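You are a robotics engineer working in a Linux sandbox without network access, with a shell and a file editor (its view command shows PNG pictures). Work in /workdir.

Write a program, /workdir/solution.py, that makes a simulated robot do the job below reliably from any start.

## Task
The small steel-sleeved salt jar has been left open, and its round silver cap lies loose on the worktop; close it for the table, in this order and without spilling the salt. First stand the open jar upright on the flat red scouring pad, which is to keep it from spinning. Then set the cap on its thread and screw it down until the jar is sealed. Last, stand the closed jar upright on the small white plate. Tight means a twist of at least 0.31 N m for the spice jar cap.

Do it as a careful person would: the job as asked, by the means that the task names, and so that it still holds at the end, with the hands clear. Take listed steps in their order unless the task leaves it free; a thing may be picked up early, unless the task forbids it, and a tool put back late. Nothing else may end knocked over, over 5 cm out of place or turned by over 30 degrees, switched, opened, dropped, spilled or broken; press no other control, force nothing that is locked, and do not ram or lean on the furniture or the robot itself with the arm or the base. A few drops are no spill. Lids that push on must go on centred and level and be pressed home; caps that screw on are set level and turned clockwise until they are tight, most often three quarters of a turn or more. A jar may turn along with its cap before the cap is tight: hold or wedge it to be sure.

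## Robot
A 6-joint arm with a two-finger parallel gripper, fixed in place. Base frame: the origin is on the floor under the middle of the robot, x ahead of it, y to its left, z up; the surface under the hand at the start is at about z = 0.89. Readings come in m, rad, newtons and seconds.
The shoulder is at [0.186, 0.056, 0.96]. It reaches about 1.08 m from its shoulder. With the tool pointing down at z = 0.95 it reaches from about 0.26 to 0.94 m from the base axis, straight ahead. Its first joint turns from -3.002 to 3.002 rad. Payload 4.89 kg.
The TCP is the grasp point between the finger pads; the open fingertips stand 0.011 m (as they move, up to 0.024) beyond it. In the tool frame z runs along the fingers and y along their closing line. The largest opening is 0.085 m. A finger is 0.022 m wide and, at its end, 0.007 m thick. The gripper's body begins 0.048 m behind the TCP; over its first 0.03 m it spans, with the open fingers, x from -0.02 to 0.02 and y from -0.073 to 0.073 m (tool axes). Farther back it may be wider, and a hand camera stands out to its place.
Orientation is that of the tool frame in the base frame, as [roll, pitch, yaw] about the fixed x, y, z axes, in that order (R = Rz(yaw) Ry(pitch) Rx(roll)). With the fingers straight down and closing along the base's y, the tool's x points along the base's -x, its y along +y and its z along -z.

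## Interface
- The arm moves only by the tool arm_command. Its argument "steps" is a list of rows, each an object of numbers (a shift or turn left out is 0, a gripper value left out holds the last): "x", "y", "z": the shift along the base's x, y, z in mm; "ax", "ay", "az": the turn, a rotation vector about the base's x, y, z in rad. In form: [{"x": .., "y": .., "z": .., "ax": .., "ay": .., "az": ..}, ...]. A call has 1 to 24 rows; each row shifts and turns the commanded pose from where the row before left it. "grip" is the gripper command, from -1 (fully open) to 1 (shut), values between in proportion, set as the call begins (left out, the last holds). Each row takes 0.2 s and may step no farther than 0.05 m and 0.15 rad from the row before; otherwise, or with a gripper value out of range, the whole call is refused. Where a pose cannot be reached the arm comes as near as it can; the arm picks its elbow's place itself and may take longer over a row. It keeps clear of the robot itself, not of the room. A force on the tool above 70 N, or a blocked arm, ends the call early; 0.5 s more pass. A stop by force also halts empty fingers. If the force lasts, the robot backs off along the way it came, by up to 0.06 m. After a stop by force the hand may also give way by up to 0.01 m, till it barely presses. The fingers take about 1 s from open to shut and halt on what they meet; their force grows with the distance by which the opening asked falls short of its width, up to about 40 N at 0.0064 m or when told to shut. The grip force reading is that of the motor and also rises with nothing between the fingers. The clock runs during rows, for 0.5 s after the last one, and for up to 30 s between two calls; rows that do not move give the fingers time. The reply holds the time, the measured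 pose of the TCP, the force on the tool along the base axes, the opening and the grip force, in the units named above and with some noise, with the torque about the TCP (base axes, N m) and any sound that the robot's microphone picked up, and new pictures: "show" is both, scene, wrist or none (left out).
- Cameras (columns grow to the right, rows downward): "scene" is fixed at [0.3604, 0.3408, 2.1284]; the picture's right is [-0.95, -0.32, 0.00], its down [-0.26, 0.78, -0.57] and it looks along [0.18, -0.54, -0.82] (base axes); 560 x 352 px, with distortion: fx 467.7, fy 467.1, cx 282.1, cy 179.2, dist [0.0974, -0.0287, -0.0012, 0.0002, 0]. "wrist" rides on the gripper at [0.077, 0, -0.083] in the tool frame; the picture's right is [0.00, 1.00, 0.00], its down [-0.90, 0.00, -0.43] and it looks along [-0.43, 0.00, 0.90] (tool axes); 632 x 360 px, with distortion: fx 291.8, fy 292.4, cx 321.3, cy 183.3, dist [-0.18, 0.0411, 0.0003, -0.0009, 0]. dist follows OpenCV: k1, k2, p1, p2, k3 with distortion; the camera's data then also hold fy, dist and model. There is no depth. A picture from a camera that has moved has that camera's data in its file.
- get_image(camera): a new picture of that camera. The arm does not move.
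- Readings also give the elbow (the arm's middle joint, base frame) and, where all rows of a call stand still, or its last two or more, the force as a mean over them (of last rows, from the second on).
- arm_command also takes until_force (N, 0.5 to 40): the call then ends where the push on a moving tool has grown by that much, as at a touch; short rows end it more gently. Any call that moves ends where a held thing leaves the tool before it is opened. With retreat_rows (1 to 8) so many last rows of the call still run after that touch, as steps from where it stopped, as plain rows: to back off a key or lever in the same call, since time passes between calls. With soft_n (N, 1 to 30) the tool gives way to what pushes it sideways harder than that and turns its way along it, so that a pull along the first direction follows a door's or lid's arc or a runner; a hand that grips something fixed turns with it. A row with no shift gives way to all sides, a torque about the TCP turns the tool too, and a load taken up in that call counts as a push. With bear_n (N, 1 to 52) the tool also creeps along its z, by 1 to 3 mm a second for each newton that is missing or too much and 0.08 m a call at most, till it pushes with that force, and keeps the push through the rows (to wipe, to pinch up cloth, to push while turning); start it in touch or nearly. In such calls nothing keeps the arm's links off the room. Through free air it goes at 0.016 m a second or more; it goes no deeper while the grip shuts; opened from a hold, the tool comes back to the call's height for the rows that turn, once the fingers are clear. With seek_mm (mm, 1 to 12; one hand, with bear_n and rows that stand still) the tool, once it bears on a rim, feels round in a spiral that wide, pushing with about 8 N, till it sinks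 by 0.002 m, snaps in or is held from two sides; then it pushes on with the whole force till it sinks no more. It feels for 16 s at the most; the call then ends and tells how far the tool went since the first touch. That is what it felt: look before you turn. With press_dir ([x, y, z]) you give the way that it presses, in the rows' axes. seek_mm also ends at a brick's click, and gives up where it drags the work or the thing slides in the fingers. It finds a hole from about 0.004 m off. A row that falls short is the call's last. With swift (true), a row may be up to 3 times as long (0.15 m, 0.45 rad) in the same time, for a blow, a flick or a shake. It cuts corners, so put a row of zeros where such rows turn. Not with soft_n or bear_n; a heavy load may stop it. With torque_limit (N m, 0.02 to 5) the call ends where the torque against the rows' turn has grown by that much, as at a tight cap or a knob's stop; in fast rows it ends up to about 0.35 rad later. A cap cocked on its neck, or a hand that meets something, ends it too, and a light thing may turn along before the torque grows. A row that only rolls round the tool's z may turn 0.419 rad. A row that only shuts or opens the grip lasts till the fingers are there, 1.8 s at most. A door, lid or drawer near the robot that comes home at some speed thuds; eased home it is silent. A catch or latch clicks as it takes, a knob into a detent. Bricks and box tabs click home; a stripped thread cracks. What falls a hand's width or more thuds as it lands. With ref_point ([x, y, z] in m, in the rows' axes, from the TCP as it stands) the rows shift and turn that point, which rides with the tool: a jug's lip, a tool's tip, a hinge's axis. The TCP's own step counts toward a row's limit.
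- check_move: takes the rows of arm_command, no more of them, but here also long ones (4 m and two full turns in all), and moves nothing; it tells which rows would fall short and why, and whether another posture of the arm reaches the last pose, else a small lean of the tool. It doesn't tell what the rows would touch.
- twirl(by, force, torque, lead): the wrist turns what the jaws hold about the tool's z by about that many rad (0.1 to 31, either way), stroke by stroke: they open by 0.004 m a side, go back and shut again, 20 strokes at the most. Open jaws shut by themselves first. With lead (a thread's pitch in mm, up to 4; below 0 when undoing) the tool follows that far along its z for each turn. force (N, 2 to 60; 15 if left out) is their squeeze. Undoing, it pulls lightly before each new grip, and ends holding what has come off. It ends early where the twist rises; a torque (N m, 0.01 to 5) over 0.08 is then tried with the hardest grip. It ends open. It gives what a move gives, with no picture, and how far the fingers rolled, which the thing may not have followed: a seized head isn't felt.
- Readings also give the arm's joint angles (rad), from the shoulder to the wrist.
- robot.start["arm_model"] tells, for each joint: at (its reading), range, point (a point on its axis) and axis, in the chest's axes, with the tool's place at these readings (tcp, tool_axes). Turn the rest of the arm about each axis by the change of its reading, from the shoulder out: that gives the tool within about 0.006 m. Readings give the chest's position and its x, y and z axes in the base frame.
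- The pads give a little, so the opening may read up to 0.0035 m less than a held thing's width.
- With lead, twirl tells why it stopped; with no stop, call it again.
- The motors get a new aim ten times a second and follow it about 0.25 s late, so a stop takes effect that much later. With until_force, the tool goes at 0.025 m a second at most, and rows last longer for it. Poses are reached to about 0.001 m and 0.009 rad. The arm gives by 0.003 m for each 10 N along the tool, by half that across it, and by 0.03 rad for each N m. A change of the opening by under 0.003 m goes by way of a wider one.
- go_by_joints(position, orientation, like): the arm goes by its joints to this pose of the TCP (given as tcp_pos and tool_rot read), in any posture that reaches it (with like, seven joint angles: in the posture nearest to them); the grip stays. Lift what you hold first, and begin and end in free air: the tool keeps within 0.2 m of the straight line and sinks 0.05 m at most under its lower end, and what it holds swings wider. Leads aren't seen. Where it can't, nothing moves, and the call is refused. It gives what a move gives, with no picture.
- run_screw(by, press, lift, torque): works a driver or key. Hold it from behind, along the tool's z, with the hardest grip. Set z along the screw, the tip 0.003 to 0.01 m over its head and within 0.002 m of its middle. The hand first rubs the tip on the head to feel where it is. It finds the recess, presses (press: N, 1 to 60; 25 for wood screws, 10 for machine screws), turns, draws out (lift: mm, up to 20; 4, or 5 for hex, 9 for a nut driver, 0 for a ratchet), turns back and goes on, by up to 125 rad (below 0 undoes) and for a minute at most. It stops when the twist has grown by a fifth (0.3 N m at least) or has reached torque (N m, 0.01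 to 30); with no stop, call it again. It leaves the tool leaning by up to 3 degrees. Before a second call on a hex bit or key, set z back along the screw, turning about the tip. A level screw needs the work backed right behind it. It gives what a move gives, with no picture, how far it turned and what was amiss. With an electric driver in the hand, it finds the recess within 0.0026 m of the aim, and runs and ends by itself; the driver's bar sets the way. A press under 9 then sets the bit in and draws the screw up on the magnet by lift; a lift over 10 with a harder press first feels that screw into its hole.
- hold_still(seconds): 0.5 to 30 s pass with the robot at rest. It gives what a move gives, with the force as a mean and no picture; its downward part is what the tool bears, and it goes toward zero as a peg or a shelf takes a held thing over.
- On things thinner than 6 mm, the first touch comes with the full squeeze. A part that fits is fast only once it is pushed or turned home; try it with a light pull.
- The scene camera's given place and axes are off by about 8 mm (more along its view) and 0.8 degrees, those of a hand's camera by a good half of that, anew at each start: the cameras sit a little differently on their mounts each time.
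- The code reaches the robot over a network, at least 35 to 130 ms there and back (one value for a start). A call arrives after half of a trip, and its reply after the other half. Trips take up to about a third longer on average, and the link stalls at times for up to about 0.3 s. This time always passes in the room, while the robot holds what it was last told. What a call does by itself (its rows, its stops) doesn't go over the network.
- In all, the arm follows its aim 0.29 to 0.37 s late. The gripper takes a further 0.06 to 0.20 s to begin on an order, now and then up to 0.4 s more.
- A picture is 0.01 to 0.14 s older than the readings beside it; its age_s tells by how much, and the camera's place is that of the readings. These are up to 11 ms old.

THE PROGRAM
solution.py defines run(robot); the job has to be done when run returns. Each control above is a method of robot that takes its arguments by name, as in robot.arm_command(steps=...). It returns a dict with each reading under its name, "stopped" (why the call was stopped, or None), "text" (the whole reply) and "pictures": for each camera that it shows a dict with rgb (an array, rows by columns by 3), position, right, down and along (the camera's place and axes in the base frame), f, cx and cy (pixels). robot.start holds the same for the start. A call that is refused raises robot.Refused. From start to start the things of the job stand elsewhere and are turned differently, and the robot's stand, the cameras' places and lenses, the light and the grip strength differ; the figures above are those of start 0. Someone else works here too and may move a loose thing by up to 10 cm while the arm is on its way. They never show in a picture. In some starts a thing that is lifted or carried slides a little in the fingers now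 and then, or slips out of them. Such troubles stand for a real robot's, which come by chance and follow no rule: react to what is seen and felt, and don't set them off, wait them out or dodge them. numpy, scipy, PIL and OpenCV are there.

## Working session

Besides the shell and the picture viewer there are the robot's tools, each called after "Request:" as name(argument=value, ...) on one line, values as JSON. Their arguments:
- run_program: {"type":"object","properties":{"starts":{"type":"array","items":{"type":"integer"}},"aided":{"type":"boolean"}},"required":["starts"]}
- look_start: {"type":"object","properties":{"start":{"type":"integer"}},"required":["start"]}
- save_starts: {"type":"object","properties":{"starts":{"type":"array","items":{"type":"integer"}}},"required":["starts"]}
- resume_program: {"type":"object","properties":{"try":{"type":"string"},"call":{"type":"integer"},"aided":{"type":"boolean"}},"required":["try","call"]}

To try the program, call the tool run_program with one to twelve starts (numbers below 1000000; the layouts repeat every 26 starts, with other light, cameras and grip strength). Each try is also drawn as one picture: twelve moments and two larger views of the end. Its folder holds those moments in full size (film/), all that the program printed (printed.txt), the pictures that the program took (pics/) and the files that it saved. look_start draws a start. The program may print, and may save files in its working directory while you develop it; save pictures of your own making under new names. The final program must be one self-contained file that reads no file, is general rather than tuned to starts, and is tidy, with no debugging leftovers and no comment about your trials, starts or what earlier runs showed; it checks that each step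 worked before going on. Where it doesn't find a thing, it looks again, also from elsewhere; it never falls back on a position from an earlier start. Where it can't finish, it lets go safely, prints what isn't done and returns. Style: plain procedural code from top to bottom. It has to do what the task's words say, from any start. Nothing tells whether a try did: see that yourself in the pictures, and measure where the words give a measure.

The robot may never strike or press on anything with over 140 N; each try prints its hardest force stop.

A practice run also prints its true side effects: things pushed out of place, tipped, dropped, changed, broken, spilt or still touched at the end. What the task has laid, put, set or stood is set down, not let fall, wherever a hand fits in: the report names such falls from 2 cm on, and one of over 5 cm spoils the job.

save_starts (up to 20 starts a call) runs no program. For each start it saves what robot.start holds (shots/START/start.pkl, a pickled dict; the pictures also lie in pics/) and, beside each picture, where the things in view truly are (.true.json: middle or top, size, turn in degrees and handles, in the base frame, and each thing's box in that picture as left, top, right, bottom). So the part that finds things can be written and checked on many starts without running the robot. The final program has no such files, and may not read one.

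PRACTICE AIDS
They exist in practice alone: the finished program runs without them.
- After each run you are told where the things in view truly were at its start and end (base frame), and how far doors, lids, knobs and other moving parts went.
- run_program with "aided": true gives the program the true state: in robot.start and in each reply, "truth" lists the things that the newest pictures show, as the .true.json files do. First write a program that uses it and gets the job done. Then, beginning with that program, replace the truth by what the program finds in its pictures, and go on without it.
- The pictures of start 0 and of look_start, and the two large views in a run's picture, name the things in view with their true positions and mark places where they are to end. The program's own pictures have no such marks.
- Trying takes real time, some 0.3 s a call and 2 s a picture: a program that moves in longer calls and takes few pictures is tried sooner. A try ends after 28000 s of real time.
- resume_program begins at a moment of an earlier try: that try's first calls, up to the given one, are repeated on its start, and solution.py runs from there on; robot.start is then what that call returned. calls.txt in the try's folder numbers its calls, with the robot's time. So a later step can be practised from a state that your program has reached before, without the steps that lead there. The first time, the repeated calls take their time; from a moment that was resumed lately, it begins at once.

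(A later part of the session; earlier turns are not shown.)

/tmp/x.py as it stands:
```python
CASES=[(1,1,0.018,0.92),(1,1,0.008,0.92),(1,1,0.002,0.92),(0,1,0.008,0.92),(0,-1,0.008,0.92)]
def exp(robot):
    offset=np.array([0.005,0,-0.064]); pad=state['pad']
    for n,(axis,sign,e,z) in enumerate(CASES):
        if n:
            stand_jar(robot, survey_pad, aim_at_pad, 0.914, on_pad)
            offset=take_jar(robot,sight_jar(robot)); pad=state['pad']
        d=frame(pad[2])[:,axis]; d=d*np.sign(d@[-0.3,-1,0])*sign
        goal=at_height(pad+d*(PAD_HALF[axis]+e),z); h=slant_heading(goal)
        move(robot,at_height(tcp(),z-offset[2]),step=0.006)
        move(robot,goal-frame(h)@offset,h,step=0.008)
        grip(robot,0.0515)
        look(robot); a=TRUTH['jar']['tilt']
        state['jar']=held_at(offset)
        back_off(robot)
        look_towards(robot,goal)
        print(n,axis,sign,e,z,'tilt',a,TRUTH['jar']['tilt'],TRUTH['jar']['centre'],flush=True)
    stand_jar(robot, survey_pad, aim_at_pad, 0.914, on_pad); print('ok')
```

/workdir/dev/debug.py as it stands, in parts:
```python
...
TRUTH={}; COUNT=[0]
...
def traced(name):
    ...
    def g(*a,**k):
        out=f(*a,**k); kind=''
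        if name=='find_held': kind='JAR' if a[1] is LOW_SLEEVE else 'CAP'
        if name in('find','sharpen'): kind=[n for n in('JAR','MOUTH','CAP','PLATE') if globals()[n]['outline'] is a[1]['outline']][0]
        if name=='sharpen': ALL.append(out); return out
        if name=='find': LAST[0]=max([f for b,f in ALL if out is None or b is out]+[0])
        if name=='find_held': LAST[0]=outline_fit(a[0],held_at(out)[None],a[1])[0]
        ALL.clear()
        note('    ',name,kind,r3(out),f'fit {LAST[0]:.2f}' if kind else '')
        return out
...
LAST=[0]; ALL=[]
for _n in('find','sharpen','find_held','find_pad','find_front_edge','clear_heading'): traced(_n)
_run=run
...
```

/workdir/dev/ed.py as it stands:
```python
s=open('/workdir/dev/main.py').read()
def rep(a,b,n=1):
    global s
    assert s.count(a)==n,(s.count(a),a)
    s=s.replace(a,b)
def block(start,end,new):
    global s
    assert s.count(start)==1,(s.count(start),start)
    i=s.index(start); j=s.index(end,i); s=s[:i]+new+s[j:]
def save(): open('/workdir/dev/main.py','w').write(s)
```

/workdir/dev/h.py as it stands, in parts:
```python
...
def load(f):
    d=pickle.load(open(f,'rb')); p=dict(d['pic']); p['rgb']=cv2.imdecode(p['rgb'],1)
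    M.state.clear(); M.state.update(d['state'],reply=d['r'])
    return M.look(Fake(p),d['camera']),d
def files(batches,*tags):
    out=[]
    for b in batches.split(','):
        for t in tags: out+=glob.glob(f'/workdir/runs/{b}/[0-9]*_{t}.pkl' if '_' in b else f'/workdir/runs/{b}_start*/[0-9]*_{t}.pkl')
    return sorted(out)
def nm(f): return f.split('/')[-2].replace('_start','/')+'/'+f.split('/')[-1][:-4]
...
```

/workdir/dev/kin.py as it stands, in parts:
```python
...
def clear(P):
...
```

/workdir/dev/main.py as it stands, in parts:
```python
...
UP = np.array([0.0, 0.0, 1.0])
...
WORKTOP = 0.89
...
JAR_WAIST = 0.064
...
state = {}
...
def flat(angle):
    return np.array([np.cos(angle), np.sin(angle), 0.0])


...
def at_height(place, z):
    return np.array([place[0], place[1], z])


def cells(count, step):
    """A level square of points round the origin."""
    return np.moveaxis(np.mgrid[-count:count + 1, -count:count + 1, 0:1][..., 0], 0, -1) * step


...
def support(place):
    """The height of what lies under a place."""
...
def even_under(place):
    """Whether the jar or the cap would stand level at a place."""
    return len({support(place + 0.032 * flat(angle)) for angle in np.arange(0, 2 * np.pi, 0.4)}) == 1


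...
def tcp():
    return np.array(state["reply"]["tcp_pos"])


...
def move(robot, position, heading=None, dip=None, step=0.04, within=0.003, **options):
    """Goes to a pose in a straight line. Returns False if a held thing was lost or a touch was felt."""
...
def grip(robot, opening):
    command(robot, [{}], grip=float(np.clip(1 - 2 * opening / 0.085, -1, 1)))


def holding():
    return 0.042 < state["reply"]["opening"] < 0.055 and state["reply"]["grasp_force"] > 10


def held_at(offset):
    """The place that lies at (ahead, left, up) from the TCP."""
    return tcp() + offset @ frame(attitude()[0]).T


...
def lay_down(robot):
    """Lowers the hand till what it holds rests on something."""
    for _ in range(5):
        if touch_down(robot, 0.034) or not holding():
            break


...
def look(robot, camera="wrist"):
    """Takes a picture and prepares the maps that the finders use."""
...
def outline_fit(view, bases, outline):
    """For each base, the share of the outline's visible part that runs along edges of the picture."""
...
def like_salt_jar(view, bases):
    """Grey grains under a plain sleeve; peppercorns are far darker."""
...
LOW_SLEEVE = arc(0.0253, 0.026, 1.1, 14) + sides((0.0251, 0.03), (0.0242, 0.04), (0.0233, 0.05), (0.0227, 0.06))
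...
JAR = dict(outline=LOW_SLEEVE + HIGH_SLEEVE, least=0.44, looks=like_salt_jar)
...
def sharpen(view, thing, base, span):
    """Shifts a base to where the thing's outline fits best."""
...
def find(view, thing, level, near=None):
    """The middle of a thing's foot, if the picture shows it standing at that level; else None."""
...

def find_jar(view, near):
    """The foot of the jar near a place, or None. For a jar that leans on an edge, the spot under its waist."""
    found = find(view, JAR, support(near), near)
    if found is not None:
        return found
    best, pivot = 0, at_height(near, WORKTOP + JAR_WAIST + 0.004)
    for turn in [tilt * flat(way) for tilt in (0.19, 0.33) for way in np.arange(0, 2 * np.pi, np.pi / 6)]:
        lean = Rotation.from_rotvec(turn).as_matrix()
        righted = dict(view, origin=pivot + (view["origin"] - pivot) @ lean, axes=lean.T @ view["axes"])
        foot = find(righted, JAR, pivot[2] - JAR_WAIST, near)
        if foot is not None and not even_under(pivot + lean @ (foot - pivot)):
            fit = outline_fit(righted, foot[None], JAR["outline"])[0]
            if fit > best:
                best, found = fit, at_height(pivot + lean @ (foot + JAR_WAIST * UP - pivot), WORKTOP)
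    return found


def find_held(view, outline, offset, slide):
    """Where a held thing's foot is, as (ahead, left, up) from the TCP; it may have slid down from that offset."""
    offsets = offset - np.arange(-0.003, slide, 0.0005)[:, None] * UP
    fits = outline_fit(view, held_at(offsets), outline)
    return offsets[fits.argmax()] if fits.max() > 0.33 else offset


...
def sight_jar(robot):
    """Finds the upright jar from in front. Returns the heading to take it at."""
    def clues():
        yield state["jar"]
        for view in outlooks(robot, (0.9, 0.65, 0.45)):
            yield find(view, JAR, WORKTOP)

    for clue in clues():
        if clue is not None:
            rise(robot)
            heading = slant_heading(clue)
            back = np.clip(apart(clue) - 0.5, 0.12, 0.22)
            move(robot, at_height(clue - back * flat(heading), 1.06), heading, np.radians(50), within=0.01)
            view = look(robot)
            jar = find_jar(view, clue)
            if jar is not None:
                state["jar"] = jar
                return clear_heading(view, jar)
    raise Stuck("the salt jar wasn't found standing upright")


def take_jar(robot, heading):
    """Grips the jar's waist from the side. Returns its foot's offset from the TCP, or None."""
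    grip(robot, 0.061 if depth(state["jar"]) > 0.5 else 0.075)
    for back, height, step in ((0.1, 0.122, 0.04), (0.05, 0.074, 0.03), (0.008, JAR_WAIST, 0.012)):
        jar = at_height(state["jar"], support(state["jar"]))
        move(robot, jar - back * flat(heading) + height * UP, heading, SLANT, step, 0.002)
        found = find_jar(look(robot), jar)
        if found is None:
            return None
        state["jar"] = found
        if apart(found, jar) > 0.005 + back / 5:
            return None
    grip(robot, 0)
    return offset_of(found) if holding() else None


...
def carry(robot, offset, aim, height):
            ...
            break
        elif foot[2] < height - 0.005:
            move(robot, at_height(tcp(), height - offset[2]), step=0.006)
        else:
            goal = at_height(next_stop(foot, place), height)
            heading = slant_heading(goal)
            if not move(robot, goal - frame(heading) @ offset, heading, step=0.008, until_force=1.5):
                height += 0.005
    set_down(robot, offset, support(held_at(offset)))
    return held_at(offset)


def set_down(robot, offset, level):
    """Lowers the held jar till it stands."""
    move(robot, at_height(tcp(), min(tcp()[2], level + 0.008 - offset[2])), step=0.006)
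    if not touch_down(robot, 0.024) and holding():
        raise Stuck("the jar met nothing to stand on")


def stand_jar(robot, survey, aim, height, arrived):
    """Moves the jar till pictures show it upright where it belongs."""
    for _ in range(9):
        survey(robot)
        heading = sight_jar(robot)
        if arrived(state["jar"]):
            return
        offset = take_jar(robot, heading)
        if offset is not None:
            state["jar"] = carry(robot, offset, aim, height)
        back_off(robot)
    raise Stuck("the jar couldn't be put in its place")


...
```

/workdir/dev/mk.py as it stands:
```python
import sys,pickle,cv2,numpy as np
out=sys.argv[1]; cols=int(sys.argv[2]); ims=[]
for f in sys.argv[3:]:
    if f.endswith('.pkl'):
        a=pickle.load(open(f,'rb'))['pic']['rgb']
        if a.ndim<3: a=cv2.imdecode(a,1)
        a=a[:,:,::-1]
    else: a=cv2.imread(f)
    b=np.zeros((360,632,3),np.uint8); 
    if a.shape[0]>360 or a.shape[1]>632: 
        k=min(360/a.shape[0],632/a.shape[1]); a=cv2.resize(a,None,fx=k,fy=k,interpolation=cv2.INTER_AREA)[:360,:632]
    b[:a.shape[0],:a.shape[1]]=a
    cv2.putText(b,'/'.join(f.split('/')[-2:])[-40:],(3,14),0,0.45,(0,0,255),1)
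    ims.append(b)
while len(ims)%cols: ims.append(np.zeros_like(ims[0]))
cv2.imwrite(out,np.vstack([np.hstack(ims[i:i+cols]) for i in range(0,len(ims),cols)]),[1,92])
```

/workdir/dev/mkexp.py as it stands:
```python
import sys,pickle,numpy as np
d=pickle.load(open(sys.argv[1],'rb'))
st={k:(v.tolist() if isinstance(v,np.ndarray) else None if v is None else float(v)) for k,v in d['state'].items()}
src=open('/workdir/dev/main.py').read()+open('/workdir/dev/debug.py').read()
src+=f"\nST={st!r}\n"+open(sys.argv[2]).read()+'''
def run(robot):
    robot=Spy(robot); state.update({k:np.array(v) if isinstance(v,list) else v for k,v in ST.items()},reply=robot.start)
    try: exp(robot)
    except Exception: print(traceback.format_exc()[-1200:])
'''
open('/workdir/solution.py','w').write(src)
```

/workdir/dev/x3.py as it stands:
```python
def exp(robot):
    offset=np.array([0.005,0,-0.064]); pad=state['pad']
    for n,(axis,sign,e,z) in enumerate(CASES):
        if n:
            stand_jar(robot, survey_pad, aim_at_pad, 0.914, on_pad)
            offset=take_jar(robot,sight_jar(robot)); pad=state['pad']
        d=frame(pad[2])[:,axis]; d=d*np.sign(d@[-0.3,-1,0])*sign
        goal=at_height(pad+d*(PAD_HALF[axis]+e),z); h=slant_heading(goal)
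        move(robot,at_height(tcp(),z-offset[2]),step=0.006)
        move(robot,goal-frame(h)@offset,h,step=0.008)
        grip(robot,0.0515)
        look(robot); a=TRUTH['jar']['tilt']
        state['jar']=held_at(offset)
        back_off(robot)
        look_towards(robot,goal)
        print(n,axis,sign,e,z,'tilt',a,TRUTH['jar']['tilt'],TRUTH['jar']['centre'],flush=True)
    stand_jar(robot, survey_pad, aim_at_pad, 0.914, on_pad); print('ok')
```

```bash
cd /workdir; cut -c1-165 runs/028_start27/log.txt | grep -v -E 'find_pad|T (pad|plate|pcorn|cap)' | sed -n '14,62p'; echo ...; cut -c1-165 runs/028_start27/log.txt | grep -v -E 'find_pad|T (pad|plate|pcorn|cap)' | tail -42
```

```text
178.7 sight_jar.m n6 | 0.4737 -0.2837 1.0604 | -0.602 0.876 | F 0.1 -0.2 0.4 Tz 0.0 w 0.0666 g 0.1 q7 -0.311 
  pic 4 sight_jar wrist
     find JAR None fit 0.43
     find JAR 0.6006 -0.3691 0.8940 fit 0.66
     find JAR 0.6015 -0.3717 0.8940 fit 0.57
     find JAR None fit 0.42
     find JAR None fit 0.34
     find JAR None fit 0.35
     find JAR None fit 0.00
     find JAR None fit 0.00
     find JAR None fit 0.00
     find JAR None fit 0.37
     find JAR 0.5973 -0.3671 0.8940 fit 0.47
     find JAR 0.5980 -0.3674 0.8940 fit 0.53
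     find JAR 0.6004 -0.3704 0.8940 fit 0.61
     find JAR 0.6023 -0.3715 0.8940 fit 0.59
     find JAR 0.6037 -0.3720 0.8940 fit 0.67
     find JAR None fit 0.39
     find JAR None fit 0.32
     find JAR None fit 0.00
     find JAR None fit 0.00
     find JAR None fit 0.00
     find JAR None fit 0.00
     find JAR None fit 0.37
     find JAR 0.5946 -0.3650 0.8940 fit 0.45
     find JAR None fit 0.36
     find JAR None fit 0.40
     clear_heading  -0.6869 
182.9 take_jar.g n1 | 0.4737 -0.2837 1.0604 | -0.602 0.876 | F 0.1 -0.2 0.4 Tz 0.04 w 0.0756 g 0.0 q7 -0.311 
184.2 take_jar.m n3 | 0.5251 -0.3074 1.0113 | -0.685 0.733 | F -0.9 -0.4 0.0 Tz 0.07 w 0.0756 g 0.1 q7 -0.143 
  pic 5 take_jar wrist
     find JAR None fit 0.00
     find JAR 0.5982 -0.3675 0.8940 fit 0.66
     find JAR 0.5943 -0.3649 0.8940 fit 0.46
     find JAR None fit 0.35
     find JAR None fit 0.37
     find JAR None fit 0.00
     find JAR None fit 0.00
     find JAR None fit 0.00
     find JAR None fit 0.00
     find JAR None fit 0.41
     find JAR 0.6003 -0.3695 0.8940 fit 0.51
     find JAR 0.6005 -0.3697 0.8940 fit 0.54
     find JAR 0.5997 -0.3689 0.8940 fit 0.56
     find JAR None fit 0.43
     find JAR None fit 0.40
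     find JAR None fit 0.37
     find JAR None fit 0.40
     find JAR None fit 0.35
...
     find JAR None fit 0.00
     find JAR None fit 0.00
     find JAR None fit 0.00
     find JAR None fit 0.48
     find JAR None fit 0.50
     find JAR 0.5396 -0.4739 0.8940 fit 0.46
     find JAR None fit 0.44
     find JAR None fit 0.48
     find JAR None fit 0.55
     find JAR None fit 0.49
     find JAR 0.6011 -0.3611 0.8940 fit 0.51
     find JAR None fit 0.00
     find JAR None fit 0.00
     find JAR None fit 0.00
     find JAR None fit 0.00
     find JAR None fit 0.00
     find JAR None fit 0.32
     find JAR 0.5230 -0.4497 0.8940 fit 0.47
     find JAR None fit 0.38
     find JAR None fit 0.42
     find JAR None fit 0.42
     find JAR None fit 0.43
     find JAR None fit 0.39
342.5 take_jar.g n1 | 0.5898 -0.3527 0.9537 | -0.677 0.732 | F 0.3 -0.7 0.6 Tz -0.01 w 0.0483 g 27.5 q7 -0.113 
344.5 carry.m n6 | 0.5902 -0.3530 0.9774 | -0.675 0.730 | F -0.9 0.1 -1.3 Tz -0.03 w 0.0476 g 27.2 q7 -0.119 
    T jar 0.595 -0.357 0.968 72.0 6
  pic 33 carry wrist
     find_held JAR 0.0111 -0.0000 -0.0637 fit 0.07
347.2 carry.m n7 | 0.5901 -0.3164 0.9772 | -0.538 0.737 | F -0.4 -1.0 -1.4 Tz -0.01 w 0.0476 g 27.3 q7 -0.215 
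    T jar 0.596 -0.320 0.968 80.0 7
  pic 34 carry wrist
     find_held JAR 0.0111 -0.0000 -0.0797 fit 0.37
349.1 carry.m n4 | 0.5905 -0.3167 0.9940 | -0.538 0.732 | F -0.4 -0.4 -1.9 Tz 0.0 w 0.0476 g 27.4 q7 -0.211 
    T jar 0.597 -0.321 0.984 80.0 6
  pic 35 carry wrist
     find_held JAR 0.0111 -0.0000 -0.0797 fit 0.23
351.8 carry.m n6 | 0.5923 -0.2780 0.9939 | -0.486 0.732 | F 0.3 -0.4 -2.2 Tz 0.01 w 0.0476 g 27.3 q7 -0.216 
    T jar 0.598 -0.282 0.984 83.0 7
  pic 36 carry wrist
     find_held JAR 0.0111 -0.0000 -0.0802 fit 0.37
353.5 set_down.m n3 | 0.5926 -0.2783 0.9876 | -0.485 0.732 | F -0.5 -0.9 -2.2 Tz -0.01 w 0.0476 g 27.7 q7 -0.216 
357.7 set_down.t n17 | 0.5931 -0.2788 0.9617 | -0.485 0.732 | F -0.5 0.0 -1.8 Tz -0.03 w 0.0476 g 27.4 q7 -0.216 
```

```bash
cd /workdir; python3 - <<'E'
s=open('dev/debug.py').read()
s=s.replace("""        out=f(*a,**k); kind=''
""","""        out=f(*a,**k); kind=''
        if name=='find' and a[0].get('origin') is not None and sys._getframe(1).f_code.co_name=='find_jar' and 'righted' in sys._getframe(1).f_locals:
            ALL.clear(); return out
""").replace("'find_held','find_pad'","'find_held','find_jar','find_pad'")
open('dev/debug.py','w').write(s)
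E
cut -c1-140 runs/028_start27/log.txt | grep -v -E 'find_pad|T (pad|plate|pcorn|cap)|find JAR|clear_h|back_off.m|look_tow' | sed -n '8,200p' | awk '{printf "%s\n",$0}' | cut -c1-112 | head -90
```

```text
178.7 sight_jar.m n6 | 0.4737 -0.2837 1.0604 | -0.602 0.876 | F 0.1 -0.2 0.4 Tz 0.0 w 0.0666 g 0.1 q7 -0.311 
  pic 4 sight_jar wrist
182.9 take_jar.g n1 | 0.4737 -0.2837 1.0604 | -0.602 0.876 | F 0.1 -0.2 0.4 Tz 0.04 w 0.0756 g 0.0 q7 -0.311 
184.2 take_jar.m n3 | 0.5251 -0.3074 1.0113 | -0.685 0.733 | F -0.9 -0.4 0.0 Tz 0.07 w 0.0756 g 0.1 q7 -0.143 
  pic 5 take_jar wrist
190.1 take_jar.m n4 | 0.5596 -0.3366 0.9645 | -0.685 0.733 | F -0.3 -0.6 0.3 Tz -0.01 w 0.0756 g 0.1 q7 -0.129 
  pic 6 take_jar wrist
199.2 take_jar.m n5 | 0.5909 -0.3626 0.9542 | -0.692 0.733 | F -0.9 -0.3 0.0 Tz 0.01 w 0.0756 g 0.1 q7 -0.112 
  pic 7 take_jar wrist
210.6 take_jar.g n1 | 0.5908 -0.3625 0.9546 | -0.693 0.733 | F -0.5 0.0 -0.7 Tz -0.01 w 0.0476 g 27.5 q7 -0.108 
212.5 carry.m n6 | 0.5911 -0.3622 0.9774 | -0.693 0.733 | F 0.5 0.6 -1.7 Tz -0.01 w 0.0476 g 27.6 q7 -0.108 
    T jar 0.597 -0.367 0.964 68.0 8
  pic 8 carry wrist
     find_held JAR 0.0137 0.0000 -0.0616 fit 0.40
215.4 carry.m n8 | 0.5918 -0.3222 0.9754 | -0.542 0.734 | F -0.5 0.1 -1.9 Tz -0.02 w 0.0476 g 28.1 q7 -0.215 
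    T jar 0.598 -0.326 0.962 77.0 8
  pic 9 carry wrist
     find_held JAR 0.0137 0.0000 -0.0601 fit 0.43
218.3 carry.m n7 | 0.5947 -0.2825 0.9749 | -0.486 0.730 | F 0.2 0.9 -0.9 Tz -0.02 w 0.0476 g 27.6 q7 -0.218 
    T jar 0.601 -0.286 0.961 80.0 8
  pic 10 carry wrist
     find_held JAR 0.0137 0.0000 -0.0856 fit 0.49
219.8 set_down.m n2 | 0.5947 -0.2825 0.9749 | -0.486 0.730 | F 0.9 -0.4 -2.6 Tz 0.0 w 0.0476 g 27.3 q7 -0.218 
222.5 set_down.t n17 | 0.5942 -0.2822 0.9631 | -0.486 0.730 | F 0.8 0.0 -0.5 Tz 0.0 w 0.0476 g 27.4 q7 -0.218 st
223.9 back_off.g n1 | 0.5942 -0.2821 0.9632 | -0.486 0.730 | F 0.1 0.1 0.2 Tz 0.01 w 0.0666 g 0.0 q7 -0.218 
    T jar 0.594 -0.280 0.947 80.0 0
230.9 sight_jar.m n5 | 0.5000 -0.2331 1.0600 | -0.490 0.871 | F -0.4 0.0 0.7 Tz -0.02 w 0.0666 g 0.0 q7 -0.314 
  pic 12 sight_jar wrist
232.4 sight_jar.m n2 | 0.4877 -0.2235 1.0599 | -0.480 0.873 | F 0.3 0.1 0.8 Tz -0.02 w 0.0666 g 0.0 q7 -0.333 
  pic 13 sight_jar wrist
234.0 take_jar.g n1 | 0.4877 -0.2235 1.0600 | -0.480 0.873 | F 0.4 -0.4 0.2 Tz 0.02 w 0.0756 g 0.0 q7 -0.333 
235.4 take_jar.m n3 | 0.5057 -0.2326 1.0211 | -0.479 0.738 | F -0.4 -0.4 0.0 Tz -0.01 w 0.0756 g 0.2 q7 -0.298 
  pic 14 take_jar wrist
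237.2 take_jar.m n4 | 0.5497 -0.2562 0.9731 | -0.488 0.731 | F 0.3 0.6 0.6 Tz 0.02 w 0.0756 g 0.1 q7 -0.244 
  pic 15 take_jar wrist
239.5 take_jar.m n5 | 0.5854 -0.2760 0.9628 | -0.483 0.729 | F -0.1 -0.4 0.0 Tz -0.01 w 0.0756 g 0.0 q7 -0.229 
  pic 16 take_jar wrist
242.3 take_jar.g n1 | 0.5852 -0.2760 0.9629 | -0.483 0.729 | F 0.0 0.4 0.2 Tz -0.01 w 0.047 g 27.7 q7 -0.229 
244.1 exp.m n5 | 0.5855 -0.2759 0.9837 | -0.482 0.737 | F 1.0 -0.5 -1.7 Tz 0.03 w 0.047 g 27.5 q7 -0.227 
246.6 exp.m n9 | 0.5905 -0.3381 0.9840 | -0.563 0.733 | F 0.5 -0.4 -1.5 Tz 0.01 w 0.047 g 27.6 q7 -0.211 
248.0 exp.g n1 | 0.5905 -0.3381 0.9840 | -0.563 0.733 | F 0.0 -0.3 0.7 Tz 0.01 w 0.0512 g 0.3 q7 -0.211 
    T jar 0.597 -0.343 0.947 77.0 0
  pic 17 exp wrist
249.5 back_off.g n1 | 0.5904 -0.3381 0.9840 | -0.563 0.733 | F 0.4 -0.3 -0.1 Tz 0.01 w 0.0666 g 0.5 q7 -0.211 
    T jar 0.596 -0.354 0.943 74.0 15
258.1 sight_jar.m n6 | 0.4813 -0.2685 1.0596 | -0.566 0.871 | F -0.5 -0.6 0.1 Tz 0.01 w 0.0666 g 0.1 q7 -0.316 
  pic 20 sight_jar wrist
261.6 take_jar.g n1 | 0.4813 -0.2685 1.0595 | -0.566 0.871 | F 0.5 -0.1 -0.2 Tz 0.02 w 0.0751 g 0.0 q7 -0.314 
263.0 take_jar.m n3 | 0.5277 -0.3022 1.0119 | -0.677 0.735 | F -0.5 -0.4 -0.3 Tz 0.02 w 0.0751 g 0.1 q7 -0.141 
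  pic 21 take_jar wrist
267.9 take_jar.m n3 | 0.5539 -0.3256 0.9636 | -0.677 0.735 | F 0.4 0.8 0.6 Tz 0.03 w 0.0751 g 0.0 q7 -0.131 
  pic 22 take_jar wrist
275.1 take_jar.m n5 | 0.5810 -0.3502 0.9545 | -0.676 0.726 | F -0.4 0.1 0.3 Tz -0.02 w 0.0751 g 0.0 q7 -0.126 
  pic 23 take_jar wrist
284.1 back_off.g n1 | 0.5821 -0.3499 0.9543 | -0.676 0.726 | F 0.5 0.4 0.7 Tz 0.02 w 0.0664 g 0.0 q7 -0.124 
291.5 sight_jar.m n6 | 0.4759 -0.2765 1.0593 | -0.582 0.874 | F 0.3 -0.4 -0.3 Tz -0.04 w 0.0664 g 0.0 q7 -0.318 
  pic 25 sight_jar wrist
294.8 take_jar.g n1 | 0.4759 -0.2766 1.0595 | -0.583 0.875 | F 0.8 0.3 0.0 Tz -0.03 w 0.0752 g 0.1 q7 -0.318 
296.4 take_jar.m n4 | 0.5284 -0.2827 1.0126 | -0.854 0.733 | F -0.3 0.4 -0.1 Tz -0.01 w 0.0752 g 0.1 q7 0.063 
  pic 26 take_jar wrist
301.4 take_jar.m n4 | 0.5639 -0.3195 0.9642 | -0.849 0.735 | F -0.3 -0.5 0.4 Tz -0.01 w 0.0752 g 0.1 q7 0.052 
  pic 27 take_jar wrist
308.6 back_off.g n1 | 0.5637 -0.3194 0.9641 | -0.846 0.735 | F -1.1 -0.1 -0.8 Tz 0.02 w 0.0666 g 0.1 q7 0.051 
315.9 sight_jar.m n6 | 0.4762 -0.2777 1.0595 | -0.598 0.873 | F -0.5 -0.4 0.7 Tz 0.01 w 0.0666 g 0.1 q7 -0.302 
  pic 29 sight_jar wrist
319.3 take_jar.g n1 | 0.4763 -0.2776 1.0595 | -0.598 0.875 | F -0.2 0.6 0.1 Tz -0.05 w 0.075 g 0.1 q7 -0.302 
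320.7 take_jar.m n3 | 0.5182 -0.2961 1.0130 | -0.672 0.733 | F 1.3 0.2 0.8 Tz 0.03 w 0.075 g 0.1 q7 -0.154 
  pic 30 take_jar wrist
325.0 take_jar.m n4 | 0.5552 -0.3267 0.9637 | -0.680 0.733 | F -0.6 -0.4 -0.6 Tz 0.01 w 0.075 g 0.0 q7 -0.129 
  pic 31 take_jar wrist
332.8 take_jar.m n5 | 0.5902 -0.3525 0.9532 | -0.680 0.733 | F 0.6 0.0 0.0 Tz 0.01 w 0.075 g 0.0 q7 -0.112 
  pic 32 take_jar wrist
342.5 take_jar.g n1 | 0.5898 -0.3527 0.9537 | -0.677 0.732 | F 0.3 -0.7 0.6 Tz -0.01 w 0.0483 g 27.5 q7 -0.113 
344.5 carry.m n6 | 0.5902 -0.3530 0.9774 | -0.675 0.730 | F -0.9 0.1 -1.3 Tz -0.03 w 0.0476 g 27.2 q7 -0.119 
    T jar 0.595 -0.357 0.968 72.0 6
  pic 33 carry wrist
     find_held JAR 0.0111 -0.0000 -0.0637 fit 0.07
347.2 carry.m n7 | 0.5901 -0.3164 0.9772 | -0.538 0.737 | F -0.4 -1.0 -1.4 Tz -0.01 w 0.0476 g 27.3 q7 -0.215 
    T jar 0.596 -0.320 0.968 80.0 7
  pic 34 carry wrist
     find_held JAR 0.0111 -0.0000 -0.0797 fit 0.37
349.1 carry.m n4 | 0.5905 -0.3167 0.9940 | -0.538 0.732 | F -0.4 -0.4 -1.9 Tz 0.0 w 0.0476 g 27.4 q7 -0.211 
    T jar 0.597 -0.321 0.984 80.0 6
  pic 35 carry wrist
     find_held JAR 0.0111 -0.0000 -0.0797 fit 0.23
351.8 carry.m n6 | 0.5923 -0.2780 0.9939 | -0.486 0.732 | F 0.3 -0.4 -2.2 Tz 0.01 w 0.0476 g 27.3 q7 -0.216 
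    T jar 0.598 -0.282 0.984 83.0 7
  pic 36 carry wrist
     find_held JAR 0.0111 -0.0000 -0.0802 fit 0.37
353.5 set_down.m n3 | 0.5926 -0.2783 0.9876 | -0.485 0.732 | F -0.5 -0.9 -2.2 Tz -0.01 w 0.0476 g 27.7 q7 -0.216
```

```bash
cd /workdir/dev; python3 - <<'E'
from ed import *
block('def find_jar(view, near):','def find_held','''def find_jar(view, near):
    """The foot of the jar near a place, or None. For a jar that leans on an edge, the spot under its waist."""
    found = find(view, JAR, support(near), near)
    if found is not None:
        return found
    best, waist = JAR["least"], at_height(near, WORKTOP + JAR_WAIST + 0.004)
    turns = cells(6, 0.06).reshape(-1, 3)
    for lean in Rotation.from_rotvec(turns[np.linalg.norm(turns, axis=1) < 0.38]).as_matrix():
        righted = dict(view, origin=waist + (view["origin"] - waist) @ lean, axes=lean.T @ view["axes"])
        foot, fit = sharpen(righted, JAR, waist - JAR_WAIST * UP, 0.025)
        score = fit * like_salt_jar(righted, foot[None])[0]
        if score > best and not even_under(waist + lean @ (foot - waist)):
            best, found = score, at_height(waist + lean @ (foot + JAR_WAIST * UP - waist), WORKTOP)
    return found


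''')
block('def set_down(','def stand_jar','')
rep('''    set_down(robot, offset, support(held_at(offset)))
''','''    move(robot, at_height(tcp(), min(tcp()[2], support(held_at(offset)) + 0.008 - offset[2])), step=0.006)
    lay_down(robot)
''')
save()
E
python3 - <<'E'
from h import *
import time
for f in sorted(files('028_start27','sight_jar','take_jar')):
    v,d=load(f); t=time.time(); j=np.array(d['T']['jar']['centre']); c=np.array(d['T']['cap']['centre']); w=j+0.016*(c-j)/np.linalg.norm(c-j)
    if d['T']['jar']['tilt']<3: continue
    near=d['state']['jar']; r=M.find_jar(v,near)
    print(nm(f),d['T']['jar']['tilt'],(1000*(near-w))[:2].round(),M.find(v,M.JAR,0.89,near) is not None,None if r is None else (1000*(r-w))[:2].round(),round(time.time()-t,1))
E
```

```text
028/27/04_sight_jar 12 [-7.  4.] False [ 2. -2.] 1.7
028/27/05_take_jar 12 [ 5. -3.] False [-1. -0.] 1.5
028/27/06_take_jar 12 [-0.  1.] False [-2.  0.] 2.3
028/27/07_take_jar 12 [-1.  1.] False [ 3. -2.] 2.3
028/27/20_sight_jar 15 [ 3. 15.] False [10. -6.] 1.9
028/27/21_take_jar 15 [10. -7.] False [-1.  0.] 1.9
028/27/22_take_jar 15 [-2.  1.] False [-2.  2.] 2.4
028/27/23_take_jar 15 [-8.  2.] False [ 6. -2.] 2.5
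028/27/25_sight_jar 15 [ 6. -2.] False [ 0. -1.] 1.8
028/27/26_take_jar 15 [-1.  1.] False [ 1. -1.] 2.2
028/27/27_take_jar 15 [0. 1.] False [-1.  1.] 3.7
028/27/29_sight_jar 15 [0. 1.] False [ 1. -1.] 1.9
028/27/30_take_jar 15 [ 2. -1.] False [-1.  1.] 2.5
028/27/31_take_jar 15 [-2.  1.] False [-2.  1.] 3.3
028/27/32_take_jar 15 [ 1. -0.] False [-1.  1.] 2.7
```

```bash
cd /workdir; grep -n 'set_down\|def find_jar' dev/main.py; (echo 'CASES=[(1,1,0.008,0.92),(1,1,0.002,0.92),(0,1,0.008,0.92),(0,-1,0.008,0.92),(1,1,0.013,0.92)]'; cat dev/x3.py) > /tmp/x.py; python3 dev/mkexp.py runs/021_start27/37_carry.pkl /tmp/x.py
```

```text
389:def find_jar(view, near):
```

Request:
resume_program(try="021_start27", call=104, aided=true)

```text
start 27: the program ran to its end; ended at 432 s after 176 calls; force stops 0; side effects: none; picture: runs/029_start27/film.png
truly, at the start (base frame, m): rock salt jar middle [0.907, -0.091, 0.938], turned 92.0 degrees; scouring pad middle [0.598, -0.296, 0.895], turned 175.0 degrees; side plate middle [0.414, -0.532, 0.9], turned -15.0 degrees
truly, at the end (base frame, m): rock salt jar middle [0.593, -0.361, 0.943], turned 75.0 degrees; scouring pad middle [0.6, -0.292, 0.894], turned 175.0 degrees; side plate middle [0.414, -0.532, 0.9], turned -15.0 degrees; spice jar cap middle [0.592, -0.378, 0.996], turned 171.0 degrees; wooden spatula middle [0.795, -0.295, 1.285], turned -38.0 degrees; wide turner middle [0.796, -0.244, 1.32], turned -38.0 degrees; palm scrubber middle [0.786, -0.332, 1.36], turned -150.0 degrees; narrow turner middle [0.794, -0.199, 1.327], turned -38.0 degrees; palm scrubber middle [0.804, -0.363, 1.352], turned -150.0 degrees; cotton glove middle [0.785, -0.434, 1.342], its own corners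 [[0.731, -0.384, 1.339], [0.747, -0.415, 1.267], [0.822, -0.476, 1.265], [0.811, -0.447, 1.436]], 22% lying open; serving spoon middle [0.796, -0.151, 1.323], turned -38.0 degrees; sesame mill head middle [0.94, -0.306, 1.053], turned to -0.0 degrees (shut 0.0, open 360.0); rubber glove middle [0.79, -0.549, 1.285], its own corners [[0.722, -0.511, 1.217], [0.725, -0.53, 1.226], [0.849, -0.584, 1.149], [0.825, -0.557, 1.449]], 15% lying open; pepper mill head middle [0.94, -0.238, 1.053], turned to 0.0 degrees (shut 0.0, open 360.0); mug middle [0.63, 0.07, 0.937], turned 110.0 degrees; ladle middle [0.793, -0.114, 1.326], turned -38.0 degrees
truly, parts that move: sesame mill head turns from 0 (shut) to 360 (open) degrees: -0 at the start, -0 to -0 on the way, -0 at the end; pepper mill head turns from 0 (shut) to 360 (open) degrees: 0 at the start, 0 to 0 on the way, 0 at the end
0 1 1 0.008 0.92 tilt 2 14 [0.594, -0.366, 0.943]
1 1 1 0.002 0.92 tilt 2 17 [0.593, -0.361, 0.943]
Traceback (most recent call last):
  File "solution.py", line 929, in run
    try: exp(robot)
         ~~~^^^^^^^
  File "solution.py", line 913, in exp
    stand_jar(robot, survey_pad, aim_at_pad, 0.914, on_pad)
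    ~~~~~~~~~^^^^^^^^^^^^^^^^^^^^^^^^^^^^^^^^^^^^^^^^^^^^^^
  File "solution.py", line 646, in stand_jar
    raise Stuck("the jar couldn't be put in its place")
<run_path>.Stuck: the jar couldn't be put in its place
```

```bash
cd /workdir; cut -c1-100 runs/029_start27/log.txt | grep -E 'find_jar|T jar|pic .* (take|sight)|clear_h' | tail -52 | tr -s ' ' | paste -sd' ' | fold -w 4000; cd runs/029_start27; ls *take_jar.pkl | tail -8 | paste -sd' '; python3 ../../dev/mk.py /tmp/a.jpg 2 $(ls *take_jar.pkl | tail -4)
```

```text
 pic 32 take_jar wrist  find_jar 0.5924 -0.3661 0.8900   pic 33 take_jar wrist  find_jar 0.6012 -0.3771 0.8900   pic 34 take_jar wrist  find_jar 0.5935 -0.3665 0.8900   pic 36 sight_jar wrist  find_jar 0.5916 -0.3654 0.8900   clear_heading -0.7768   pic 37 take_jar wrist  find_jar 0.5935 -0.3665 0.8900   pic 38 take_jar wrist  find_jar None   pic 40 sight_jar wrist  find_jar 0.5941 -0.3673 0.8900   clear_heading -0.6897   pic 41 take_jar wrist  find_jar 0.5927 -0.3654 0.8900   pic 42 take_jar wrist  find_jar 0.6003 -0.3750 0.8900   pic 43 take_jar wrist  find_jar 0.5914 -0.3649 0.8900   pic 45 sight_jar wrist  find_jar 0.5930 -0.3668 0.8900   clear_heading -0.7773   pic 46 take_jar wrist  find_jar 0.5911 -0.3652 0.8900   pic 47 take_jar wrist  find_jar 0.6021 -0.3792 0.8900   pic 49 sight_jar wrist  find_jar 0.5903 -0.3640 0.8900   clear_heading -0.7760   pic 50 take_jar wrist  find_jar 0.5934 -0.3661 0.8900   pic 51 take_jar wrist  find_jar 0.6028 -0.3800 0.8900   pic 53 sight_jar wrist  find_jar 0.5899 -0.3635 0.8900   clear_heading -0.7758   pic 54 take_jar wrist  find_jar 0.5921 -0.3650 0.8900   pic 55 take_jar wrist  find_jar 0.6017 -0.3782 0.8900   pic 57 sight_jar wrist  find_jar 0.5908 -0.3646 0.8900   clear_heading -0.7765   pic 58 take_jar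 wrist  find_jar 0.5933 -0.3665 0.8900   pic 59 take_jar wrist  find_jar 0.6008 -0.3741 0.8900   pic 60 take_jar wrist  find_jar 0.5922 -0.3655 0.8900 
47_take_jar.pkl 50_take_jar.pkl 51_take_jar.pkl 54_take_jar.pkl 55_take_jar.pkl 58_take_jar.pkl 59_take_jar.pkl 60_take_jar.pkl
```

View /tmp/a.jpg

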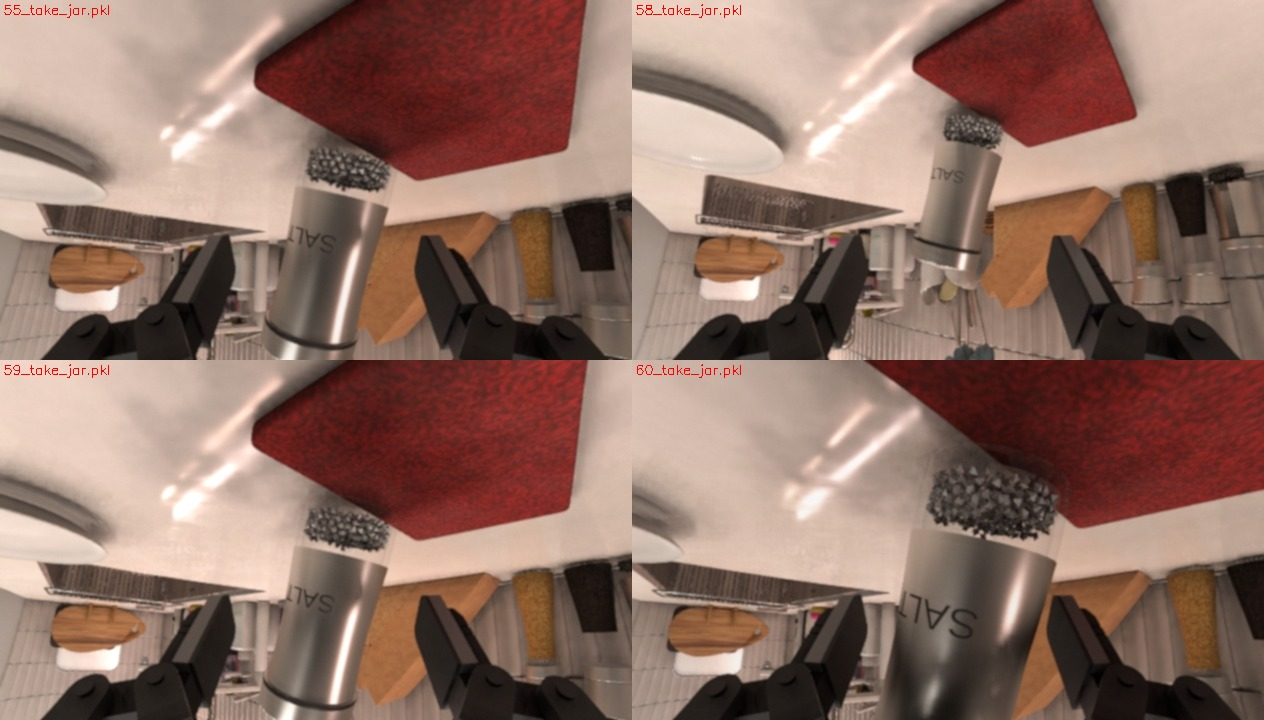

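```bash
cd /workdir/dev; cat > ln.py <<'E'
from h import *
from scipy.spatial.transform import Rotation
def cands(view,near):
    waist=M.at_height(near,0.958); turns=M.cells(6,0.06).reshape(-1,3); turns=turns[np.linalg.norm(turns,axis=1)<0.38]; out=[]
    for t,lean in zip(turns,Rotation.from_rotvec(turns).as_matrix()):
        r=dict(view,origin=waist+(view["origin"]-waist)@lean,axes=lean.T@view["axes"])
        foot,fit=M.sharpen(r,M.JAR,waist-0.064*M.UP,0.025)
        out.append((fit,M.like_salt_jar(r,foot[None])[0],M.even_under(waist+lean@(foot-waist)),waist+lean@(foot+0.064*M.UP-waist),t))
    return out
for f in sorted(files('029_start27','sight_jar','take_jar'))[:]:
    v,d=load(f); j=np.array(d['T']['jar']['centre']); c=np.array(d['T']['cap']['centre']); w=j+0.016*(c-j)/np.linalg.norm(c-j)
    if d['T']['jar']['tilt']<3 or int(f.split('/')[-1][:2]) not in (4,5,6,7,33,34,38,47,55,57,58,59,60): continue
    C=cands(v,d['state']['jar']); s=nm(f)+f" t{d['T']['jar']['tilt']}"
    for key in (lambda c:c[0]*c[1]*(not c[2]),lambda c:c[0]):
        b=max(C,key=key); s+=f" | fit {b[0]:.2f} like {b[1]:.2f} even {int(b[2])} err {(1000*(b[3]-w))[:2].round()} {b[4][:2].round(2)}"
    print(s)
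E
python3 ln.py
```

```text
029/27/04_sight_jar t14 | fit 0.65 like 1.00 even 0 err [11. -8.] [0.3  0.06] | fit 0.65 like 1.00 even 0 err [11. -8.] [0.3  0.06]
029/27/05_take_jar t14 | fit 0.69 like 1.00 even 0 err [-1.  1.] [ 0.24 -0.06] | fit 0.69 like 1.00 even 0 err [-1.  1.] [ 0.24 -0.06]
029/27/06_take_jar t14 | fit 0.62 like 0.99 even 0 err [-1.  2.] [0.3 0. ] | fit 0.71 like 0.79 even 0 err [-1.  1.] [0.24 0.  ]
029/27/07_take_jar t14 | fit 0.73 like 1.00 even 0 err [ 4. -2.] [ 0.24 -0.06] | fit 0.73 like 1.00 even 0 err [ 4. -2.] [ 0.24 -0.06]
029/27/33_take_jar t17 | fit 0.48 like 1.00 even 0 err [  8. -11.] [ 0.3  -0.12] | fit 0.71 like 0.49 even 0 err [-2.  1.] [0.3 0. ]
029/27/34_take_jar t17 | fit 0.53 like 1.00 even 0 err [ 1. -1.] [ 0.24 -0.12] | fit 0.59 like 0.88 even 0 err [-2.  2.] [ 0.24 -0.06]
029/27/38_take_jar t17 | fit 0.46 like 0.93 even 0 err [ 8. -8.] [ 0.3  -0.12] | fit 0.71 like 0.34 even 0 err [-1.  1.] [0.3 0. ]
029/27/47_take_jar t17 | fit 0.48 like 1.00 even 0 err [  9. -13.] [ 0.3  -0.12] | fit 0.68 like 0.53 even 0 err [-2.  1.] [0.3 0. ]
029/27/55_take_jar t17 | fit 0.50 like 0.97 even 0 err [  9. -12.] [ 0.3  -0.12] | fit 0.66 like 0.00 even 0 err [-1.  1.] [0.3 0. ]
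029/27/57_sight_jar t17 | fit 0.65 like 1.00 even 0 err [-2.  1.] [ 0.24 -0.06] | fit 0.65 like 1.00 even 0 err [-2.  1.] [ 0.24 -0.06]
029/27/58_take_jar t17 | fit 0.64 like 0.95 even 0 err [ 1. -1.] [0.36 0.  ] | fit 0.64 like 0.95 even 0 err [ 1. -1.] [0.36 0.  ]
029/27/59_take_jar t17 | fit 0.45 like 1.00 even 0 err [ 8. -8.] [ 0.18 -0.06] | fit 0.71 like 0.54 even 0 err [-2.  1.] [0.3 0. ]
029/27/60_take_jar t17 | fit 0.64 like 0.95 even 0 err [-1.  0.] [ 0.24 -0.06] | fit 0.64 like 0.95 even 0 err [-1.  0.] [ 0.24 -0.06]
```

```bash
cd /workdir/dev; python3 - <<'E'
from ed import *
block('def find_jar(view, near):','def find_held','''def follow_jar(view, near):
    """The foot of the jar last seen near a place, or None. If it leans on an edge, the spot under its waist."""
    found = find(view, JAR, support(near), near)
    if found is not None:
        return found
    best, waist = 0.55, at_height(near, support(near) + JAR_WAIST + 0.003)
    turns = cells(6, 0.06).reshape(-1, 3)
    for lean in Rotation.from_rotvec(turns[np.linalg.norm(turns, axis=1) < 0.38]).as_matrix():
        righted = dict(view, origin=waist + (view["origin"] - waist) @ lean, axes=lean.T @ view["axes"])
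        foot, fit = sharpen(righted, JAR, waist - JAR_WAIST * UP, 0.025)
        if fit > best:
            best, found = fit, at_height(waist + lean @ (foot + JAR_WAIST * UP - waist), support(near))
    return found


''')
rep('''            jar = find_jar(view, clue)
''','''            jar = follow_jar(view, clue) if clue is state["jar"] else find(view, JAR, support(clue), clue)
''')
rep('find_jar(look(robot), jar)','follow_jar(look(robot), jar)')
save()
E
sed -i 's/find_jar/follow_jar/g' debug.py
cat > ln2.py <<'E'
from h import *
# false alarms: ask for the jar at places where it isn't
rng=np.random.default_rng(0); n=k=0; _f=M.find; M.find=lambda *a:None
for f in files('021','sight_jar','take_jar')[::5]:
    v,d=load(f); j=np.array(d['T']['jar']['centre']); a=rng.uniform(0,6.3); near=M.at_height(j+0.08*M.flat(a),0.89)
    r=M.follow_jar(v,near); n+=1
    if r is not None: k+=1; print(nm(f),(1000*(r-j))[:2].round(),r.round(3))
print(k,n)
E
python3 ln2.py; cd ..; (echo 'CASES=[(1,1,0.002,0.92),(0,1,0.008,0.92),(0,-1,0.008,0.92),(1,-1,0.004,0.92),(0,1,0.002,0.92)]'; cat dev/x3.py) > /tmp/x.py; python3 dev/mkexp.py runs/021_start27/37_carry.pkl /tmp/x.py
```

```text
021/32/12_sight_jar [53. 42.] [ 0.989 -0.106  0.89 ]
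021/42/12_sight_jar [-26. -89.] [ 0.868 -0.246  0.89 ]
2 25
```

Request:
resume_program(try="021_start27", call=104, aided=true)

```text
start 27: the program ran to its end; ended at 261 s after 55 calls; force stops 0; side effects: shaker tipped; picture: runs/030_start27/film.png
truly, at the start (base frame, m): rock salt jar middle [0.907, -0.091, 0.938], turned 92.0 degrees; scouring pad middle [0.598, -0.296, 0.895], turned 175.0 degrees; side plate middle [0.414, -0.532, 0.9], turned -15.0 degrees
truly, at the end (base frame, m): rock salt jar middle [0.59, -0.413, 0.915], turned -7.0 degrees; scouring pad middle [0.599, -0.297, 0.895], turned 174.0 degrees; side plate middle [0.414, -0.532, 0.9], turned -15.0 degrees; cereal bowl middle [0.64, 0.27, 0.921], turned -90.0 degrees; kitchen scale middle [0.69, 0.46, 0.899], turned -90.0 degrees
truly, parts that move: sesame mill head turns from 0 (shut) to 360 (open) degrees: -0 at the start, -0 to -0 on the way, -0 at the end; pepper mill head turns from 0 (shut) to 360 (open) degrees: 0 at the start, 0 to 0 on the way, 0 at the end; kitchen scale tare button slides from 0 (shut) to 2 (open) mm: -0 at the start, -0 to -0 on the way, -0 at the end; strip light switch turns from -5 (shut) to 5 (open) degrees: 5 at the start, 5 to 5 on the way, 5 at the end; downlight switch turns from -5 (shut) to 5 (open) degrees: 5 at the start, 5 to 5 on the way, 5 at the end; kettle switch turns from 0 (shut) to 14 (open) degrees: 0 at the start, 0 to 0 on the way, 0 at the end
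0 1 1 0.002 0.92 tilt 0 90 [0.59, -0.413, 0.915]
Traceback (most recent call last):
  File "solution.py", line 928, in run
    try: exp(robot)
         ~~~^^^^^^^
  File "solution.py", line 912, in exp
    stand_jar(robot, survey_pad, aim_at_pad, 0.914, on_pad)
    ~~~~~~~~~^^^^^^^^^^^^^^^^^^^^^^^^^^^^^^^^^^^^^^^^^^^^^^
  File "solution.py", line 638, in stand_jar
    heading = sight_jar(robot)
  File "solution.py", line 565, in sight_jar
    raise Stuck("the salt jar wasn't found standing upright")
<run_path>.Stuck: the salt jar wasn't found standing upright
```

```bash
cd /workdir; grep -E ' 153\.6 ' runs/021_start30/calls.txt; grep -E ' 223\.5 ' runs/026_start43/calls.txt; cat > /tmp/x.py <<'E'
def exp(robot):
    for i in range(3):
        grip(robot,0); r=state['reply']; print(r['time_s'],r['opening'],r['grasp_force'],r['ft_force'],r['stopped'])
    v=look(robot); o=find_held(v,LOW_SLEEVE,np.array([0.008,0,-0.064]),0.035)
    print(o,held_at(o),TRUTH['jar']['centre'],TRUTH['jar']['tilt'],outline_fit(v,held_at(o)[None],LOW_SLEEVE))
    move(robot,tcp()+0.02*UP,step=0.006); look(robot); print(holding(),TRUTH['jar']['centre'],TRUTH['jar']['tilt'])
E
python3 dev/mkexp.py runs/021_start30/35_carry.pkl /tmp/x.py
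```

```text
106 153.6 s arm_command
149 223.5 s arm_command
```

Request:
resume_program(try="021_start30", call=106, aided=true)

```text
start 30: the program ran to its end; ended at 159 s after 6 calls; force stops 0; side effects: shaker is still touched; shaker/cap is still touched; picture: runs/031_start30/film.png
truly, at the start (base frame, m): rock salt jar middle [0.908, -0.046, 0.938], turned -65.0 degrees; scouring pad middle [0.75, -0.185, 0.895], turned 165.0 degrees; side plate middle [0.429, -0.462, 0.9], turned 128.0 degrees; narrow turner middle [0.794, -0.149, 1.327], turned -38.0 degrees; serving spoon middle [0.796, -0.101, 1.323], turned -38.0 degrees; wide turner middle [0.796, -0.194, 1.32], turned -38.0 degrees; ladle middle [0.793, -0.064, 1.326], turned -38.0 degrees; wooden spatula middle [0.795, -0.245, 1.285], turned -38.0 degrees; spice jar cap middle [0.54, -0.08, 0.897], turned -90.0 degrees; palm scrubber middle [0.786, -0.282, 1.36], turned -150.0 degrees; palm scrubber middle [0.804, -0.313, 1.352], turned -150.0 degrees; cotton glove middle [0.785, -0.384, 1.342], its own corners [[0.731, -0.334, 1.339], [0.747, -0.365, 1.267], [0.822, -0.426, 1.265], [0.811, -0.397, 1.436]], 22% lying open; mug middle [0.63, 0.12, 0.937], turned 110.0 degrees; cotton glove middle [0.817, -0.38, 1.342], its own corners [[0.78, -0.338, 1.265], [0.791, -0.367, 1.436], [0.871, -0.43, 1.339], [0.855, -0.399, 1.267]], 23% lying open
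truly, at the end (base frame, m): rock salt jar middle [0.695, -0.205, 0.965], turned -82.0 degrees; scouring pad middle [0.75, -0.189, 0.895], turned 166.0 degrees; side plate middle [0.429, -0.462, 0.9], turned 128.0 degrees; spice jar cap middle [0.695, -0.205, 1.021], turned 0.0 degrees; spice jar cap middle [0.933, -0.133, 0.994], turned -90.0 degrees; pepper mill head middle [0.94, -0.188, 1.053], turned to 0.0 degrees (shut 0.0, open 360.0); pepper mill middle [0.94, -0.188, 0.959], turned -90.0 degrees; sesame mill head middle [0.94, -0.257, 1.053], turned to -0.0 degrees (shut 0.0, open 360.0); sesame mill middle [0.94, -0.257, 0.959], turned -90.0 degrees; peppercorn jar middle [0.933, -0.133, 0.938], turned -90.0 degrees; wooden spatula middle [0.795, -0.245, 1.285], turned -38.0 degrees; wide turner middle [0.796, -0.194, 1.32], turned -38.0 degrees; mug middle [0.63, 0.12, 0.937], turned 110.0 degrees; narrow turner middle [0.794, -0.149, 1.327], turned -38.0 degrees; serving spoon middle [0.796, -0.101, 1.323], turned -38.0 degrees; sesame pinch pot middle [0.81, 0.11, 0.913], turned -90.0 degrees
truly, parts that move: pepper mill head turns from 0 (shut) to 360 (open) degrees: 0 at the start, 0 to 0 on the way, 0 at the end; sesame mill head turns from 0 (shut) to 360 (open) degrees: -0 at the start, -0 to -0 on the way, -0 at the end; cutlery drawer slides from 0 (shut) to 420 (open) mm: 0 at the start, 0 to 0 on the way, 0 at the end
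155.2 0.0468 25.8 [0.1, 0.4, 1.4] None
156.1 0.0468 26.2 [-0.2, -0.7, 1.0] None
157.0 0.0468 26.0 [-0.2, 0.2, 1.4] None
[ 0.008   0.     -0.0845] [ 0.68997329 -0.20165481  0.9001    ] [0.695, -0.204, 0.946] 0 [0.5120891]
True [0.695, -0.205, 0.965] 0
```

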